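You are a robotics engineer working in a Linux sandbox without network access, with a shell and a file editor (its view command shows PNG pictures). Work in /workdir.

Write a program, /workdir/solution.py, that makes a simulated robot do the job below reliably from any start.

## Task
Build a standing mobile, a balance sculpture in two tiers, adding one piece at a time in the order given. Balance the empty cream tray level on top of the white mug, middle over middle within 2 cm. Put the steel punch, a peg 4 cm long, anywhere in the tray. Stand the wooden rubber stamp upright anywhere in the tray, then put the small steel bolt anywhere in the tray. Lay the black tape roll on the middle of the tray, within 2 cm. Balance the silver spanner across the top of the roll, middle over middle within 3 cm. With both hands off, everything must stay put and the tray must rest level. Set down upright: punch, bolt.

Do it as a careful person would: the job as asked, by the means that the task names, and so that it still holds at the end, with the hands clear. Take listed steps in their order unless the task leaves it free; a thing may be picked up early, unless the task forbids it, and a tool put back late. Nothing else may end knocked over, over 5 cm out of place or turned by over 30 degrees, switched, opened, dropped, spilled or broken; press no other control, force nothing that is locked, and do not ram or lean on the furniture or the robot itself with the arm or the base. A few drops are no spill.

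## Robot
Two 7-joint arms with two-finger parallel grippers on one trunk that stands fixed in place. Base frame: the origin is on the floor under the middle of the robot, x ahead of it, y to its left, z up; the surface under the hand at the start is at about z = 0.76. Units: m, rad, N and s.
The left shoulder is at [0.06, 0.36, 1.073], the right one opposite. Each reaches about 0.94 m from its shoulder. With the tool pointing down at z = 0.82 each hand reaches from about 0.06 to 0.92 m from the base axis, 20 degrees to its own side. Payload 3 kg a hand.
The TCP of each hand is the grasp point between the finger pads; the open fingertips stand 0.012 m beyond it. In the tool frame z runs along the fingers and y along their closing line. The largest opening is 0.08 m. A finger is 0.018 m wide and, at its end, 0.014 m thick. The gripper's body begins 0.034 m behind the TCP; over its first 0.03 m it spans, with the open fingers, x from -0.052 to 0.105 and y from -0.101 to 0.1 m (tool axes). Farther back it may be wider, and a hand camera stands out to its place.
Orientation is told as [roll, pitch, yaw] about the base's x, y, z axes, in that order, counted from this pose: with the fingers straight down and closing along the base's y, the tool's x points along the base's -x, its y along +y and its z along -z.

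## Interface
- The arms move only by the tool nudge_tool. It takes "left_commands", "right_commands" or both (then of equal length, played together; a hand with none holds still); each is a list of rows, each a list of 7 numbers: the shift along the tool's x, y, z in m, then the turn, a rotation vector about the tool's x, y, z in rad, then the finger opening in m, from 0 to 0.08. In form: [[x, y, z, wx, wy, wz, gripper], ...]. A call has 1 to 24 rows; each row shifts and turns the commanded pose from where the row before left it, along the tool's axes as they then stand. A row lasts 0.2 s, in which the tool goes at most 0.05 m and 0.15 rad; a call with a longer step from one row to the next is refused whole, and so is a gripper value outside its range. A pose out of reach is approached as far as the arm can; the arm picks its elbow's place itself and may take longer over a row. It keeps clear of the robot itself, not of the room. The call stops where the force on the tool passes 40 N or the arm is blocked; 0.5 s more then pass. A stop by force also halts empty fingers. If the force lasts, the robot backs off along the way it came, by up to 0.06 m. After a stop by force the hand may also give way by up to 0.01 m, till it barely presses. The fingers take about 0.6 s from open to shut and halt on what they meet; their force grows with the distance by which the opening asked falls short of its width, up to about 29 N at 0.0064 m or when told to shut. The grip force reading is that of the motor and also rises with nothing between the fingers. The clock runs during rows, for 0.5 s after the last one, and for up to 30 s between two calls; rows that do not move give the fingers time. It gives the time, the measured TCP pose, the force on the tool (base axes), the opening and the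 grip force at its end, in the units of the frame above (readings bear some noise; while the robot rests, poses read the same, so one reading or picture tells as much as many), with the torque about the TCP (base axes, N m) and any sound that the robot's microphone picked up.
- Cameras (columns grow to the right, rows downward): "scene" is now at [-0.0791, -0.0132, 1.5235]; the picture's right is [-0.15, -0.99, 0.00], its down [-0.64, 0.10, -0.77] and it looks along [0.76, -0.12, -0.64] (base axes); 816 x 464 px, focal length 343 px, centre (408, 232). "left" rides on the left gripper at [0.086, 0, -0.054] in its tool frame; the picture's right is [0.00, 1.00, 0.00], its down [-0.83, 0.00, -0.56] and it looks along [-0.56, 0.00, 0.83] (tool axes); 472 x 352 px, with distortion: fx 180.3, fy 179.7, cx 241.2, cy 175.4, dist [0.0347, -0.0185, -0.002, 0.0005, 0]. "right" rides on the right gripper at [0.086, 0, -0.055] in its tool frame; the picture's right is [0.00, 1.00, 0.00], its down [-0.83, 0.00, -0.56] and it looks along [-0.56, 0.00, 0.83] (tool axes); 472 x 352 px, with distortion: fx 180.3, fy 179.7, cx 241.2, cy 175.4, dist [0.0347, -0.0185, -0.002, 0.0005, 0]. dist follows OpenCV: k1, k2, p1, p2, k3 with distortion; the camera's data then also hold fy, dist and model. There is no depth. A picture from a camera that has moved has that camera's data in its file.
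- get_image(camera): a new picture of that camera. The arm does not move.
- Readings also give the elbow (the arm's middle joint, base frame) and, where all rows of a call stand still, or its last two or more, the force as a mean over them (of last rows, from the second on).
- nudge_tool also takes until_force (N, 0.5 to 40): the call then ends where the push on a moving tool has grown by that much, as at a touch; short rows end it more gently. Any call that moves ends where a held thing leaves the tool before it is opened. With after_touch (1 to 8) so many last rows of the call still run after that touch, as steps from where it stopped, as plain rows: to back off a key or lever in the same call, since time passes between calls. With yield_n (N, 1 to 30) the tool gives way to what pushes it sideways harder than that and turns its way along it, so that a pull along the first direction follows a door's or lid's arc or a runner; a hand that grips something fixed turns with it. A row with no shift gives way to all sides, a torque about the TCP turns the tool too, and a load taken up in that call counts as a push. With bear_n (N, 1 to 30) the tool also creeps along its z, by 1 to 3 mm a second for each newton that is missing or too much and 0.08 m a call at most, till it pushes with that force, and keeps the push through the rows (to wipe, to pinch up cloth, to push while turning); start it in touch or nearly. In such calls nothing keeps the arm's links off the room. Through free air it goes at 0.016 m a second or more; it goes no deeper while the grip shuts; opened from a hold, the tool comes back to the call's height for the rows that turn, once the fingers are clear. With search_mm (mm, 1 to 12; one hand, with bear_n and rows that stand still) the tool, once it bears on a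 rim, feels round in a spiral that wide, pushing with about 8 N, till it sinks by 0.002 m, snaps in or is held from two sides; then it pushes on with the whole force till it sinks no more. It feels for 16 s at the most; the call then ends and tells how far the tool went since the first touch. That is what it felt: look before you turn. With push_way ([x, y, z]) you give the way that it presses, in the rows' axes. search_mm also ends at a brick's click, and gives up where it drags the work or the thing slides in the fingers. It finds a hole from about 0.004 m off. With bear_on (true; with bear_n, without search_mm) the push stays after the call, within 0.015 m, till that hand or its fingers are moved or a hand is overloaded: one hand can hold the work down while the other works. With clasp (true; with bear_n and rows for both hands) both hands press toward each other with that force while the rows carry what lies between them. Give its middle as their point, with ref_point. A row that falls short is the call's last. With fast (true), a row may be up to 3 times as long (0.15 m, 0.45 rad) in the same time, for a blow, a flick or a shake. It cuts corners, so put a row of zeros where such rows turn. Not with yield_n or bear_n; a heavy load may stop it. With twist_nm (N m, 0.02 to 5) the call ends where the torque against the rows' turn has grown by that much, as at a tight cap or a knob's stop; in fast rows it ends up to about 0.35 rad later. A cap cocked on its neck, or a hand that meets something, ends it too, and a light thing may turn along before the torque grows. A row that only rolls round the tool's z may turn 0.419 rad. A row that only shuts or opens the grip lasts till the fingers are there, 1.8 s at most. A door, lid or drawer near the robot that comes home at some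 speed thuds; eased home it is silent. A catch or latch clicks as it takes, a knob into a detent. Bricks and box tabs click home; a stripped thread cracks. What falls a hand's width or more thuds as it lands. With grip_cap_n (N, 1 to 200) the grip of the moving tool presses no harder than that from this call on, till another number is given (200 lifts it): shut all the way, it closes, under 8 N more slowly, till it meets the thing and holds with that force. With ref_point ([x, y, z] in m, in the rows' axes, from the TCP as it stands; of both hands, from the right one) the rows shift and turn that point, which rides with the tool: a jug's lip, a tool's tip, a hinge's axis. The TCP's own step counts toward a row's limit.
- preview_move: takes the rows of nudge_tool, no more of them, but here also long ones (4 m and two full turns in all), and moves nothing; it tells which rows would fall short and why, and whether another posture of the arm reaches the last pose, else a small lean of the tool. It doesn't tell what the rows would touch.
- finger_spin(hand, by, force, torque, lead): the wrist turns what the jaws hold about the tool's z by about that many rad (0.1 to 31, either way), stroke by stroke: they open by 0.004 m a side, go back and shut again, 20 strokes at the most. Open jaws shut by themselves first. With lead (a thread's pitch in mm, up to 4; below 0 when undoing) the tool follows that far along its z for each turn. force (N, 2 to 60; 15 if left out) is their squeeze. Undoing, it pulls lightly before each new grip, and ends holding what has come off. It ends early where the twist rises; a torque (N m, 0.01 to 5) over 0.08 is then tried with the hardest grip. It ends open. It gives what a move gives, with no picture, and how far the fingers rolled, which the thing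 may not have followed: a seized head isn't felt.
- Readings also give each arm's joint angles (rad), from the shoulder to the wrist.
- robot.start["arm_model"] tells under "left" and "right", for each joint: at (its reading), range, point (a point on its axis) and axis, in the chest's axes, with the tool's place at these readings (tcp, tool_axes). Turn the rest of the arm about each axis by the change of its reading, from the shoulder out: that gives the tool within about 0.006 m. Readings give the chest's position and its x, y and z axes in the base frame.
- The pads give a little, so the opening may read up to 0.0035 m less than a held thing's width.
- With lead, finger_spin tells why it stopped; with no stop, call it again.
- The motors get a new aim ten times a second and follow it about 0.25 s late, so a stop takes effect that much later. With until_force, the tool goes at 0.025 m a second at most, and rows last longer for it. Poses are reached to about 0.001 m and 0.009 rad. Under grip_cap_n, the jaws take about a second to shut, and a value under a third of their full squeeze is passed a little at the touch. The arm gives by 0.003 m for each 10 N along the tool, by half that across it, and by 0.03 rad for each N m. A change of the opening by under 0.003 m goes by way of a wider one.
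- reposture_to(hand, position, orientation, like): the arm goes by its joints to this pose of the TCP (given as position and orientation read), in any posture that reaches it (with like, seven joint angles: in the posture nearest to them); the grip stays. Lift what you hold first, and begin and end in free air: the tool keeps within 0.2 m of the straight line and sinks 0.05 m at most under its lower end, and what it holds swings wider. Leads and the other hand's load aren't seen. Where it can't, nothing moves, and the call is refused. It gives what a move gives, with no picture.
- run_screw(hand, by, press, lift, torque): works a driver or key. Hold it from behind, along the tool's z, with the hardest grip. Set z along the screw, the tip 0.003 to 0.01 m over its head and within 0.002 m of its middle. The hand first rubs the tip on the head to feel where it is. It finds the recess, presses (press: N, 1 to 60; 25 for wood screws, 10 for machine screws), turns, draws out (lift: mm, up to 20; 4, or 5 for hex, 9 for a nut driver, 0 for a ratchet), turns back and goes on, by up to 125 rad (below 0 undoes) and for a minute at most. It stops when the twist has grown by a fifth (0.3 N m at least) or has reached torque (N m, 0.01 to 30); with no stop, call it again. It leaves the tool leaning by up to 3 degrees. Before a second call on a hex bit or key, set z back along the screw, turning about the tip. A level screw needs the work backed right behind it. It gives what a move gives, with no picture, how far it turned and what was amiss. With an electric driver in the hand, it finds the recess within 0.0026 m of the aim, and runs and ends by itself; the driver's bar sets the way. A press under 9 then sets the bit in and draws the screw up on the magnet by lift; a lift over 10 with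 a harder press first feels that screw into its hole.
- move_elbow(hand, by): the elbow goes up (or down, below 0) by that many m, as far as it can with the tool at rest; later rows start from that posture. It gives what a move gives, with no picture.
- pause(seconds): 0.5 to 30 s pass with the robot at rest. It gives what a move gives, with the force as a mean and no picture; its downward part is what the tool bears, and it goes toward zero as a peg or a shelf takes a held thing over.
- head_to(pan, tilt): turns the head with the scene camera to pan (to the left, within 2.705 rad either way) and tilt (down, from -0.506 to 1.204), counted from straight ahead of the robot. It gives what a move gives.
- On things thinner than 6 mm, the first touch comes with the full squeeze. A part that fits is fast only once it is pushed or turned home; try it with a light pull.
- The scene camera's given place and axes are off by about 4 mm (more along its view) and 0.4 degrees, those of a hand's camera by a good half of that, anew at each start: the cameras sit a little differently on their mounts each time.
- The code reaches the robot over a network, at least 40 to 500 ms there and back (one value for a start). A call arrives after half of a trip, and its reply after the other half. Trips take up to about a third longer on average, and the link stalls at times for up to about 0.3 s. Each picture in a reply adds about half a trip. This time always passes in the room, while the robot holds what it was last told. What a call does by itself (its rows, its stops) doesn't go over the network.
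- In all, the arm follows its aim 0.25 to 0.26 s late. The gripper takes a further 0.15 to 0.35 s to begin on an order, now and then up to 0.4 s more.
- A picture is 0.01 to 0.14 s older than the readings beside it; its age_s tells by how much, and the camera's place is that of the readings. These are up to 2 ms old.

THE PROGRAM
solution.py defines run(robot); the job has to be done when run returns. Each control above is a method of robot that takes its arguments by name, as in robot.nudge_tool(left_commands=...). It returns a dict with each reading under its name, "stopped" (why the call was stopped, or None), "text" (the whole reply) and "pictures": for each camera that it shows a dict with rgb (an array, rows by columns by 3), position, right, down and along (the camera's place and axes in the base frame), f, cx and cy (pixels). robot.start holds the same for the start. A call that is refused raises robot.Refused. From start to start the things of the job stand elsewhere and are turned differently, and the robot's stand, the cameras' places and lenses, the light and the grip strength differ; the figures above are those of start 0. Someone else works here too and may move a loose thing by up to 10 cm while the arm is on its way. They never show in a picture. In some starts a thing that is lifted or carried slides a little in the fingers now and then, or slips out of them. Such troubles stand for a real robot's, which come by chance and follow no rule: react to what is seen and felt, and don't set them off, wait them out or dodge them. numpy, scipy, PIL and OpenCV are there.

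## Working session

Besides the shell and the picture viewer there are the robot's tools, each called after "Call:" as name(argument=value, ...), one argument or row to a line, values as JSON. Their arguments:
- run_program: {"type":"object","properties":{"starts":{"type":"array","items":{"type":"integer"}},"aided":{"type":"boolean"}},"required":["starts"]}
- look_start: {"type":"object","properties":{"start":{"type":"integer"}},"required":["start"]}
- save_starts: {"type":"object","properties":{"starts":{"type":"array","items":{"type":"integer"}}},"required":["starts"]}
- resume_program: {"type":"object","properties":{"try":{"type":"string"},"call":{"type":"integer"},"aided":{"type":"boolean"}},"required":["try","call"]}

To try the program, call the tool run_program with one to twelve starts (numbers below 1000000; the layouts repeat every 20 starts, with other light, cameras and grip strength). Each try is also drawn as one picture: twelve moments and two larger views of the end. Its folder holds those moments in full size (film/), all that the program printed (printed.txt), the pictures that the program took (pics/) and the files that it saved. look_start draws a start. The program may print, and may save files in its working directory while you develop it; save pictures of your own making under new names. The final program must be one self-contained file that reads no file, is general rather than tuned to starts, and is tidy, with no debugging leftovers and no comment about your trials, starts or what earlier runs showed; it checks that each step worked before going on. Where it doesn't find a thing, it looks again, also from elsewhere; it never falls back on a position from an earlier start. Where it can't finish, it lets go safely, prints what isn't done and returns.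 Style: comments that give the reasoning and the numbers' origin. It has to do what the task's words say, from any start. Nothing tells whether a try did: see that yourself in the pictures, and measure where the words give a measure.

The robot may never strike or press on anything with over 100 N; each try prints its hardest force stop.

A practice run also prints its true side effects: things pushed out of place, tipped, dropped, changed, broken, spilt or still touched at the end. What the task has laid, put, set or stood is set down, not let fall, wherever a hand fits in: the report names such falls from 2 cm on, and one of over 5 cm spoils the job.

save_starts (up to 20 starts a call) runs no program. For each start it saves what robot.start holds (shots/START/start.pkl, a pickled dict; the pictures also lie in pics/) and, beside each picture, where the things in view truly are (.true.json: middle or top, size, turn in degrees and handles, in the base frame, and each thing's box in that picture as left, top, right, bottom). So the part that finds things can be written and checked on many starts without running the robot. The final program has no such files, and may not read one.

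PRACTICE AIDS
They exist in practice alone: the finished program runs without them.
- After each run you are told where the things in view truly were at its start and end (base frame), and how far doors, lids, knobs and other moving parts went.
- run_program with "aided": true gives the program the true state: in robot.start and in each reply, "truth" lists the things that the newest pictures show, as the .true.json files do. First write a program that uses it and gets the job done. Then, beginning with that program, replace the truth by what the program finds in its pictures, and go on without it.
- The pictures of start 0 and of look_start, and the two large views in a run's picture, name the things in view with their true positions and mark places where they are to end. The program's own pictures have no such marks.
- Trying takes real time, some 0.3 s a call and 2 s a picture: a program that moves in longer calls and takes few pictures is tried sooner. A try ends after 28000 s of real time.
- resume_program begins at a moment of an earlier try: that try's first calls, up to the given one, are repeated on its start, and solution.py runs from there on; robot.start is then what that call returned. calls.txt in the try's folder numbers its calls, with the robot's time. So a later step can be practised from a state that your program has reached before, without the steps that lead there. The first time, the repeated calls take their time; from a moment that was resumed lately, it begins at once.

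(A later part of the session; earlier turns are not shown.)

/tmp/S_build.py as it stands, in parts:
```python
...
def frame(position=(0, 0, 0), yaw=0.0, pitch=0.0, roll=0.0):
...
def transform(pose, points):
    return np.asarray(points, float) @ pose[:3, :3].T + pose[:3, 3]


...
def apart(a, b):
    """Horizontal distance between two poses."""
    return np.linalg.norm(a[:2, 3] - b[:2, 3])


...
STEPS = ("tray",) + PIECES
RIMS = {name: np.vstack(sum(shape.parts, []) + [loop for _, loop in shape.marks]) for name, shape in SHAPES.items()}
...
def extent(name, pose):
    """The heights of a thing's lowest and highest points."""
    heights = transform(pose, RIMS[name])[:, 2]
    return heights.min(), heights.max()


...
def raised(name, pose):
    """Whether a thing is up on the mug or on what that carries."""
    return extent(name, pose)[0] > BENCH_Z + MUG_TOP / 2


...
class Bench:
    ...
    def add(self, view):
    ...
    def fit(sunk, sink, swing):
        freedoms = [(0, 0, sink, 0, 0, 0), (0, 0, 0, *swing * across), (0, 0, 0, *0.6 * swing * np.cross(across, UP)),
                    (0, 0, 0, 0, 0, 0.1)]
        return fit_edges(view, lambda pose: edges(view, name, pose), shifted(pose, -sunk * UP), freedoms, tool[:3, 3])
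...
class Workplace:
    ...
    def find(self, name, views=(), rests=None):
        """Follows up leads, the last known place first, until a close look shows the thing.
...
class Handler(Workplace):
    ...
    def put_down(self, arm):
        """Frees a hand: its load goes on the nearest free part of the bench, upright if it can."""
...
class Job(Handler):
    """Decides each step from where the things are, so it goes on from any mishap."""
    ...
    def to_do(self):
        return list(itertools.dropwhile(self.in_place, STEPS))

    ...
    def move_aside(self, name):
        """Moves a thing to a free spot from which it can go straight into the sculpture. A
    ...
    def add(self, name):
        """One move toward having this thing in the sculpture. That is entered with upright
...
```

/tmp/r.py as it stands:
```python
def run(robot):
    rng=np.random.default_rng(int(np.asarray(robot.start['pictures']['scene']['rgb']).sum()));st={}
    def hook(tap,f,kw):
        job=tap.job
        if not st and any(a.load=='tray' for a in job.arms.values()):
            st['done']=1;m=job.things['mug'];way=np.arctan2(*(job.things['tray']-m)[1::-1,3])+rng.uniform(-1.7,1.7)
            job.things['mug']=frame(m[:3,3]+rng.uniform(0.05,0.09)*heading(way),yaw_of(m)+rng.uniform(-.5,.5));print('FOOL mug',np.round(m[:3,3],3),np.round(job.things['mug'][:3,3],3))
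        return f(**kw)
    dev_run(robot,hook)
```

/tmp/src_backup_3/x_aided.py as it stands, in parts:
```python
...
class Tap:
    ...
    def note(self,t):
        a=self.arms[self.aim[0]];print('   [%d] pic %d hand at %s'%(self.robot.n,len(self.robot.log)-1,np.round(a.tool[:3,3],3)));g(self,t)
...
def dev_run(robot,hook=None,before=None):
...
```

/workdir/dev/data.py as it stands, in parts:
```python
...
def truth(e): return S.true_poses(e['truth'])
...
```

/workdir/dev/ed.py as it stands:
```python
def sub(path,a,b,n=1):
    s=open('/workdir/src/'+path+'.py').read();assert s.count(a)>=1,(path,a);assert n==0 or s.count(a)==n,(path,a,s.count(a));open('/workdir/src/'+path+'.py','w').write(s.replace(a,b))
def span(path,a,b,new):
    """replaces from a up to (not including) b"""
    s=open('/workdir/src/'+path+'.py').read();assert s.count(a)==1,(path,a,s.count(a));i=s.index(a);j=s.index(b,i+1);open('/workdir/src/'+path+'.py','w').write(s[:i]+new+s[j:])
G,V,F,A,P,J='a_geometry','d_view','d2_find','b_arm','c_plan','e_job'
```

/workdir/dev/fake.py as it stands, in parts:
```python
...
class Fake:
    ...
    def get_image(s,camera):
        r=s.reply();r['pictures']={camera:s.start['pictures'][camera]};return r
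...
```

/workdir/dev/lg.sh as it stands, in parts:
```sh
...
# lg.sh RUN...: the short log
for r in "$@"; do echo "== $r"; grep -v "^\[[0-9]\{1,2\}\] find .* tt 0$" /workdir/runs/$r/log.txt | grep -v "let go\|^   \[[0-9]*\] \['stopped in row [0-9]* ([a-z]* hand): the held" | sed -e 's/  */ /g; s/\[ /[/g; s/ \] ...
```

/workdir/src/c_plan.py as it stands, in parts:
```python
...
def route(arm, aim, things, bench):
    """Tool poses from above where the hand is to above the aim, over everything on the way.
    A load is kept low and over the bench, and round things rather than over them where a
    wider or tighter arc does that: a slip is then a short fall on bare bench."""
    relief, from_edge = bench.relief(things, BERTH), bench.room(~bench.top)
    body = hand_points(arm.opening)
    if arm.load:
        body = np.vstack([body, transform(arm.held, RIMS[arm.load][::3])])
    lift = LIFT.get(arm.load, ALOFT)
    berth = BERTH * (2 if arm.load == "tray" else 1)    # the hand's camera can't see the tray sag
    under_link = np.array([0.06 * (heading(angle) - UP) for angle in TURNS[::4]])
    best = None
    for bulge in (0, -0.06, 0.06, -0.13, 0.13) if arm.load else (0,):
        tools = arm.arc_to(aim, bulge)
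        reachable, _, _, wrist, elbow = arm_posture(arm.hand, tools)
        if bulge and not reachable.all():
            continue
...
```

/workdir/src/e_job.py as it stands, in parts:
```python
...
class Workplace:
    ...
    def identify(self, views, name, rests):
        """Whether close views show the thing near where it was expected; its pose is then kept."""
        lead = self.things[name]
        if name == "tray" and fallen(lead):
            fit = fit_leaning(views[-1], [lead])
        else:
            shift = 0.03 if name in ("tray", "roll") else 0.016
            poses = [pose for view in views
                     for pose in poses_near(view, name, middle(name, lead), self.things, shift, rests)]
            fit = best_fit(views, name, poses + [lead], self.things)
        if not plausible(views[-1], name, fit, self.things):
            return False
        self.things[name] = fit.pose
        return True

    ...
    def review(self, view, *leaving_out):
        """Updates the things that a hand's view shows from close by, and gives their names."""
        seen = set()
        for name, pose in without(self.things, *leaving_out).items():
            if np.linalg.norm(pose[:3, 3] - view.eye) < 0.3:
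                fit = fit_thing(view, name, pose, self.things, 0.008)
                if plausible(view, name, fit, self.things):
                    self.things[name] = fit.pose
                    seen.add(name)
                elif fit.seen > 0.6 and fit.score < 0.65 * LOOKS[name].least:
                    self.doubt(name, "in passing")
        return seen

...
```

```bash
cd /workdir/dev; export OMP_NUM_THREADS=1; python - <<'E'
from ed import *
sub(P,'''        body = np.vstack([body, transform(arm.held, RIMS[arm.load][::3])])
''','''        # The smaller copies of its edges fill its underside: the mug would fit between the tray's.
        body = np.vstack([body] + [transform(arm.held, RIMS[arm.load][::3] * (scale, scale, 1)) for scale in (1, 0.6, 0.2)])
''')
sub(J,'''        """Updates the things that a hand's view shows from close by, and gives their names."""''','''        """The things that a hand's view shows in passing to be where they were. Such a view is
        too slanting to improve on their poses."""''')
sub(J,'''                    self.things[name] = fit.pose
                    seen.add(name)''','''                    seen.add(name)''')
E
cd ../runs; for r in 006* 010* 012* 013* 014* 015*; do [ -f $r/log.txt ] && awk -v r=$r '/ take /{t=$0} /INJECT/{inj=1} /slipped out|has slid/{if(!inj){getline n; print r, $0, "|", n, "|", t}; inj=0}' $r/log.txt; done | sed -e 's/Looking again: the//; s/out of the hand.//; s/pitch -\?0.00//g; s/yaw -\?[0-9]*//g; s/score [-0-9.]*//; s/pic [0-9]* hand at//; s/  */ /g' | cut -c1-170
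```

```text
010_start19 stamp slipped | [117] [0.613 0.013 0.907] | [103] take stamp left pick [0.475 0.337 0.816] -> [ 0.517 -0.181 0.914] 
010_start19 stamp slipped | [132] [0.616 0.074 0.847] | [121] take stamp left pick [0.616 0.074 0.816] -> [ 0.517 -0.181 0.914] 
010_start19 bolt slipped | [235] [0.54 0.2 0.803] | [226] take bolt right pick [0.54 0.199 0.781] -> [0.54 0.2 0.781] 
010_start19 bolt slipped | [819] [0.54 0.2 0.803] | [810] take bolt left pick [0.539 0.201 0.781] -> [0.54 0.2 0.781] 
010_start23 spanner slipped | [199] [ 0.492 -0.139 0.93 ] | [179] take spanner right pick [0.532 0.158 0.773] -> [ 0.491 -0.139 0.917] 
010_start24 tray slipped | [89] [ 0.51 -0.264 0.861] | [74] take tray right pick [ 0.511 -0.265 0.779] -> [0.423 0.169 0.874] 
010_start27 roll slipped | [147] [0.774 0.117 0.826] | [137] take roll left pick [0.855 0.196 0.794] pitch -0.30 -> [0.716 0.076 0.794] pitch -0.30
012_start3 punch slipped | [82] [0.451 0.027 0.926] | [70] take punch left pick [0.421 0.08 0.788] -> [ 0.528 -0.211 0.887] 
012_start3 bolt slipped | [554] [ 0.522 -0.139 0.911] | [542] take bolt right pick [ 0.522 -0.138 0.872] -> [ 0.623 -0.333 0.773] 
012_start4 stamp has slid in the fingers. | [435] [0.749 0.45 0.807] | [423] take stamp left pick [0.75 0.449 0.776] pitch 0.85 -> [0.756 0.5 0.817] pitch -0.57
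013_start6 spanner slipped | [349] [0.56 0.352 0.791] | [338] take spanner left pick [0.558 0.355 0.773] -> [ 0.579 -0.069 0.917] 
013_start9 spanner slipped | [354] [0.554 0.11 0.929] | [338] take spanner left pick [0.479 0.314 0.773] -> [ 0.549 -0.053 0.917] 
015_start41 bolt slipped | [41] [0.6 0.14 0.805] | [28] take bolt left pick [0.714 0.076 0.781] -> [0.6 0.14 0.781] 
015_start41 tray slipped | [64] [ 0.57 -0.428 0.861] | [52] take tray right pick [ 0.574 -0.429 0.779] -> [ 0.552 -0.151 0.874] 
015_start56 punch slipped | [119] [ 0.479 -0.29 0.816] | [108] take punch right pick [ 0.481 -0.291 0.788] -> [ 0.356 -0.591 0.887] 
015_start56 spanner slipped | [241] [ 0.395 -0.496 0.947] | [224] take spanner right pick [ 0.742 -0.148 0.773] -> [ 0.391 -0.52 0.917] 
015_start76 bolt slipped | [41] [ 0.596 -0.509 0.801] | [26] take bolt right pick [ 0.513 -0.499 0.781] -> [ 0.63 -0.49 0.781] 
015_start76 punch slipped | [163] [ 0.458 -0.362 0.916] | [148] take punch right pick [ 0.48 -0.289 0.788] -> [ 0.417 -0.442 0.887] 
```

```bash
cd /workdir; cat >> src/y_inject.py <<'E'


def stress_run(robot,names,zone=(0.02,0.13),rounds=4,salt=0):
    """Drops the named pieces at a random distance from the mug, again and again."""
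    rng=np.random.default_rng(salt+int(np.asarray(robot.start['pictures']['scene']['rgb']).sum()))
    st={}
    def arm_next():
        st['name']=names[int(rng.integers(len(names)))];st['at']=rng.uniform(*zone)+(0.03 if st['name']=='roll' else 0.05 if st['name']=='tray' else 0)
    arm_next()
    def hook(tap,f,kw):
        hand='left' if 'left_commands' in kw else 'right';job=tap.job;arm=job.arms[hand];key=hand+'_commands';rows=kw[key]
        if arm.load is None or arm.load!=st['name'] or rows[0][6]>0 or job.aim[1][2,3]<0.86 or apart(arm.tool@arm.held,job.things['mug'])<st['at']-0.01: return f(**kw)
        p=arm.tool.copy()
        for k,r in enumerate(rows):
            d=frame(r[:3]);d[:3,:3]=Rotation.from_rotvec(r[3:6]).as_matrix();p=p@d
            if apart(p@arm.held,job.things['mug'])<st['at']: break
        else: return f(**kw)
        st['name']=None
        f(**{key:rows[:k+1]});f(**{key:[[0]*6+[arm.gap+0.008]]*2});r=f(**{key:[[0]*7]*2})
        print('INJECT',arm.load,'%.3f from the mug'%apart(p@arm.held,job.things['mug']),'z %.3f'%extent(arm.load,p@arm.held)[0]);st['show']=1
        return dict(r,stopped='the held thing left the tool')
    plain=Job.work;note=Job.note
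    def noted(job,t):
        note(job,t)
        if st.pop('show',0):
            job.robot.truth.clear();job.robot.get_image(camera='scene');m=job.things['mug'][:3,3]
            print('STATE',' '.join('%s%s/%s'%(n,np.round((p[:3,3]-m)*1000).astype(int),t) for n,(p,t) in job.robot.truth.items() if t>3 or n in names or p[2,3]>0.8 and n=='tray'))
    def work(job):
        for k in range(rounds):
            plain(job)
            print('ROUND',k,'left',job.to_do())
            if job.to_do() or k==rounds-1: return
            arm_next();job.checked=job.taken_down=False;job.stuck.clear();job.mishaps.clear();name=st['name'];st['name']=None
            for n in STEPS[STEPS.index(name):][::-1]:
                for _ in range(5):
                    try:
                        for a in job.arms.values():
                            if a.load: job.put_down(a)
                        for u in [u for u in STEPS if u in job.unsure]: job.find(u)
                        if raised(n,job.things[n]): job.move_aside(n)
                        break
                    except Trouble as t: print('Looking again (reset):',t);job.note(t)
            st['name']=name
    Job.work=work;Job.note=noted
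    dev_run(robot,hook)
E
echo "def run(robot): stress_run(robot,['spanner'],(0.025,0.11),5)" > /tmp/r.py; ./build.sh src/x_aided.py src/y_inject.py /tmp/r.py
```

```text
(no output)
```

Call:
run_program(
  starts=[40,42,45,46,47,50],
  aided=true,
)

```text
start 40: the program ran to its end; ended at 595 s after 260 calls; force stops 0; side effects: none; picture: runs/016_start40/film.png
truly, at the start (base frame, m): sample tray middle [0.605, -0.278, 0.772], turned 90.0 degrees; mug middle [0.655, 0.006, 0.807], turned 63.0 degrees; spare punch middle [0.61, 0.329, 0.78], turned 40.0 degrees; sample tray top [0.605, -0.278, 0.764], turned 90.0 degrees; rubber stamp middle [0.635, 0.277, 0.795], turned 139.0 degrees; cover bolt middle [0.553, -0.096, 0.773], turned 37.0 degrees; duct tape middle [0.833, 0.154, 0.784], turned -178.0 degrees; spanner middle [0.503, 0.381, 0.764], turned 90.0 degrees; mouse shell middle [0.909, 0.308, 0.782], turned 62.0 degrees
truly, at the end (base frame, m): sample tray middle [0.647, -0.01, 0.867], turned -149.0 degrees; mug middle [0.655, 0.006, 0.807], turned 63.0 degrees; spare punch middle [0.608, 0.059, 0.879], turned -5.0 degrees; rubber stamp middle [0.688, -0.08, 0.894], turned -150.0 degrees; cover bolt middle [0.568, 0.012, 0.872], turned 52.0 degrees; duct tape middle [0.648, -0.01, 0.883], turned 91.0 degrees; spanner middle [0.637, 0.025, 0.909], turned 35.0 degrees
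Stuck: the spanner can't be moved from where it is.
LEFT ['spanner'] cpu 81 troubles 1

start 42: the program ran to its end; ended at 466 s after 239 calls; force stops 0; side effects: none; picture: runs/016_start42/film.png
truly, at the start (base frame, m): sample tray middle [0.537, -0.407, 0.772], turned 90.0 degrees; mug middle [0.603, -0.02, 0.807], turned -69.0 degrees; spare punch middle [0.556, 0.187, 0.78], turned 13.0 degrees; sample tray top [0.537, -0.407, 0.764], turned 90.0 degrees; rubber stamp middle [0.548, 0.322, 0.795], turned 174.0 degrees; cover bolt middle [0.515, -0.143, 0.773], turned -22.0 degrees; duct tape middle [0.833, 0.205, 0.784], turned 90.0 degrees; spanner middle [0.591, 0.441, 0.764], turned 90.0 degrees; mouse shell middle [0.84, -0.361, 0.774], turned -17.0 degrees; button insert middle [0.946, -0.303, 0.798], turned 172.0 degrees; button insert middle [0.956, -0.254, 0.78], turned 133.0 degrees; button insert middle [0.948, -0.288, 0.773], turned -106.0 degrees; button insert middle [0.958, -0.324, 0.787], turned -24.0 degrees; button insert middle [0.951, -0.226, 0.768], turned -2.0 degrees; button insert middle [0.959, -0.258, 0.775], turned 56.0 degrees; button insert middle [0.95, -0.326, 0.769], turned 54.0 degrees
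truly, at the end (base frame, m): sample tray middle [0.595, -0.002, 0.867], turned -147.0 degrees; mug middle [0.603, -0.02, 0.807], turned -69.0 degrees; spare punch middle [0.639, -0.068, 0.879], turned 13.0 degrees; sample tray top [0.595, -0.002, 0.859], turned -147.0 degrees; rubber stamp middle [0.549, 0.069, 0.894], turned -147.0 degrees; cover bolt middle [0.674, -0.021, 0.872], turned -7.0 degrees; duct tape middle [0.596, -0.004, 0.883], turned 135.0 degrees; spanner middle [0.613, 0.044, 0.909], turned -122.0 degrees; sponge middle [0.58, -0.9, 0.776]; degreaser spray trigger middle [0.586, -1.06, 0.94], turned to -0.0 degrees (shut 0.0, open 20.0)
truly, parts that move: tally counter key slides from 0 (shut) to 7 (open) mm: -0 at the start, -0 to -0 on the way, -0 at the end; degreaser spray trigger turns from 0 (shut) to 20 (open) degrees: -0 at the start, -0 to -0 on the way, -0 at the end
Stuck: the spanner can't be moved from where it is.
LEFT ['spanner'] cpu 75 troubles 2

start 45: the program ran to its end; ended at 556 s after 246 calls; force stops 0; side effects: spanner was dropped, not set down; picture: runs/016_start45/film.png
truly, at the start (base frame, m): sample tray middle [0.601, -0.386, 0.772], turned 90.0 degrees; mug middle [0.597, 0.026, 0.807], turned 35.0 degrees; spare punch middle [0.462, 0.237, 0.78], turned -173.0 degrees; sample tray top [0.601, -0.386, 0.764], turned 90.0 degrees; rubber stamp middle [0.595, 0.257, 0.795], turned 165.0 degrees; cover bolt middle [0.482, 0.288, 0.773], turned -93.0 degrees; duct tape middle [0.713, 0.167, 0.784], turned -1.0 degrees; spanner middle [0.547, 0.382, 0.764], turned 90.0 degrees
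truly, at the end (base frame, m): sample tray middle [0.585, 0.018, 0.867], turned 146.0 degrees; mug middle [0.597, 0.026, 0.807], turned 35.0 degrees; spare punch middle [0.541, -0.049, 0.879], turned -159.0 degrees; sample tray top [0.585, 0.018, 0.859], turned 146.0 degrees; rubber stamp middle [0.632, 0.086, 0.894], turned 144.0 degrees; cover bolt middle [0.598, -0.063, 0.872], turned -93.0 degrees; duct tape middle [0.586, 0.017, 0.883], turned 29.0 degrees; spanner middle [0.681, 0.122, 0.764], turned 148.0 degrees; sponge middle [0.58, -0.9, 0.776]; degreaser spray trigger middle [0.585, -1.06, 0.94], turned to -0.0 degrees (shut 0.0, open 20.0)
truly, parts that move: tally counter key slides from 0 (shut) to 7 (open) mm: -0 at the start, -0 to -0 on the way, -0 at the end; tally counter zeroing knob turns from 0 (shut) to 36000 (open) degrees: 0 at the start, 0 to 0 on the way, 0 at the end; degreaser spray trigger turns from 0 (shut) to 20 (open) degrees: -0 at the start, -0 to -0 on the way, -0 at the end
Stuck: the stamp can't be found.
Stuck: the spanner stands the wrong way up where no hand gets at it.
LEFT ['spanner'] cpu 116 troubles 2

start 46: the program ran to its end; ended at 556 s after 273 calls; force stops 1, the hardest at 40 N; side effects: none; picture: runs/016_start46/film.png
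truly, at the start (base frame, m): sample tray middle [0.644, -0.313, 0.772], turned 90.0 degrees; mug middle [0.564, -0.078, 0.807], turned -155.0 degrees; spare punch middle [0.46, 0.247, 0.78], turned 27.0 degrees; sample tray top [0.644, -0.313, 0.764], turned 90.0 degrees; rubber stamp middle [0.519, 0.065, 0.795], turned 82.0 degrees; cover bolt middle [0.457, -0.048, 0.773], turned -59.0 degrees; duct tape middle [0.725, 0.171, 0.784], turned 93.0 degrees; spanner middle [0.56, 0.352, 0.764], turned 90.0 degrees
truly, at the end (base frame, m): sample tray middle [0.581, -0.071, 0.867], turned -152.0 degrees; mug middle [0.567, -0.085, 0.807], turned -144.0 degrees; spare punch middle [0.54, 0.001, 0.879], turned 26.0 degrees; sample tray top [0.581, -0.071, 0.859], turned -152.0 degrees; rubber stamp middle [0.618, -0.144, 0.894], turned 29.0 degrees; cover bolt middle [0.501, -0.045, 0.872], turned -57.0 degrees; duct tape middle [0.578, -0.069, 0.883], turned 75.0 degrees; spanner middle [0.566, -0.028, 0.909], turned 31.0 degrees; degreaser spray trigger middle [0.586, -1.01, 0.94], turned to -0.0 degrees (shut 0.0, open 20.0); sponge middle [0.58, -0.85, 0.776]; degreaser spray middle [0.58, -0.98, 0.872], turned 100.0 degrees
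truly, parts that move: tally counter key slides from 0 (shut) to 7 (open) mm: -0 at the start, -0 to -0 on the way, -0 at the end; degreaser spray trigger turns from 0 (shut) to 20 (open) degrees: -0 at the start, -0 to -0 on the way, -0 at the end
Stuck: the spanner can't be moved from where it is.
LEFT ['spanner'] cpu 93 troubles 3

start 47: the program ran to its end; ended at 508 s after 261 calls; force stops 0; side effects: none; picture: runs/016_start47/film.png
truly, at the start (base frame, m): sample tray middle [0.529, -0.411, 0.772], turned 90.0 degrees; mug middle [0.66, -0.178, 0.807], turned 121.0 degrees; spare punch middle [0.607, 0.171, 0.78], turned 98.0 degrees; sample tray top [0.529, -0.411, 0.764], turned 90.0 degrees; rubber stamp middle [0.672, 0.256, 0.795], turned -38.0 degrees; cover bolt middle [0.576, -0.023, 0.773], turned 147.0 degrees; duct tape middle [0.887, 0.23, 0.786], turned 89.0 degrees; spanner middle [0.511, 0.421, 0.764], turned 90.0 degrees; mouse shell middle [0.84, -0.311, 0.774], turned -17.0 degrees; mouse shell middle [0.909, 0.408, 0.782], turned 62.0 degrees
truly, at the end (base frame, m): sample tray middle [0.669, -0.193, 0.867], turned 15.0 degrees; mug middle [0.66, -0.178, 0.807], turned 121.0 degrees; spare punch middle [0.647, -0.117, 0.879], turned 128.0 degrees; rubber stamp middle [0.69, -0.274, 0.894], turned 15.0 degrees; cover bolt middle [0.598, -0.15, 0.872], turned -139.0 degrees; duct tape middle [0.668, -0.194, 0.883], turned 101.0 degrees; spanner middle [0.658, -0.177, 0.909], turned 19.0 degrees; degreaser spray trigger middle [0.586, -1.01, 0.94], turned to -0.0 degrees (shut 0.0, open 20.0); sponge middle [0.58, -0.85, 0.776]; degreaser spray middle [0.58, -0.98, 0.872], turned 100.0 degrees
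truly, parts that move: degreaser spray trigger turns from 0 (shut) to 20 (open) degrees: -0 at the start, -0 to -0 on the way, -0 at the end
Stuck: the spanner can't be moved from where it is.
Stuck: the spanner can't be moved from where it is.
Stuck: the spanner can't be moved from where it is.
Stuck: the spanner can't be moved from where it is.
Stuck: the spanner can't be moved from where it is.
LEFT [] cpu 100 troubles 22

start 50: the program ran to its end; ended at 494 s after 246 calls; force stops 0; side effects: spanner tipped; picture: runs/016_start50/film.png
truly, at the start (base frame, m): sample tray middle [0.626, -0.38, 0.772], turned 90.0 degrees; mug middle [0.706, -0.161, 0.807], turned -83.0 degrees; spare punch middle [0.606, -0.098, 0.78], turned 136.0 degrees; sample tray top [0.626, -0.38, 0.764], turned 90.0 degrees; rubber stamp middle [0.673, 0.2, 0.795], turned 16.0 degrees; cover bolt middle [0.513, 0.089, 0.773], turned 52.0 degrees; duct tape middle [0.808, 0.093, 0.784], turned -93.0 degrees; spanner middle [0.703, 0.063, 0.764], turned 90.0 degrees
truly, at the end (base frame, m): sample tray middle [0.704, -0.145, 0.867], turned 18.0 degrees; mug middle [0.706, -0.161, 0.807], turned -83.0 degrees; spare punch middle [0.676, -0.06, 0.879], turned 125.0 degrees; rubber stamp middle [0.731, -0.222, 0.894], turned 19.0 degrees; cover bolt middle [0.635, -0.114, 0.872], turned -135.0 degrees; duct tape middle [0.703, -0.143, 0.883], turned -46.0 degrees; spanner middle [0.69, -0.069, 0.874], turned -169.0 degrees
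Stuck: the spanner can't be moved from where it is.
LEFT ['spanner'] cpu 76 troubles 1
```

```bash
cd /workdir; ls; wc -l src/*.py; cat build.sh; ls dev; ls -d */ | head -50
```

```text
__pycache__
build.sh
dev
pics
runs
shots
solution.py
src
start0
view
   253 src/a_geometry.py
   216 src/b_arm.py
   293 src/c_plan.py
   203 src/d2_find.py
   283 src/d_view.py
   596 src/e_job.py
   245 src/e_job0.py
    83 src/x_aided.py
    73 src/y_inject.py
  2245 total
#!/bin/bash
# build.sh [extra parts...]: concatenates the sources into solution.py
cd /workdir; cat src/a_geometry.py src/d_view.py src/d2_find.py src/b_arm.py src/c_plan.py src/e_job.py "$@" > solution.py; python -m py_compile solution.py; python -m pyflakes solution.py 2>/dev/null | head
base.py
c0.txt
c1.txt
calib.py
calib0.json
calib1.json
cm.py
data.py
det.py
det0.pkl
det1.pkl
deta.py
dims.py
ed.py
fake.py
gl.py
held.py
held0.pkl
held1.pkl
helda.py
lg.sh
ln.py
logm.py
mont.py
off.py
pb.py
pb2.py
pg.py
pick.py
q1.py
q2.py
q3.py
q4.py
q5.py
q6.py
r_fool.py
t.py
trk.py
trk0.pkl
trk1.pkl
trka.py
__pycache__/
dev/
pics/
runs/
shots/
src/
start0/
view/
```

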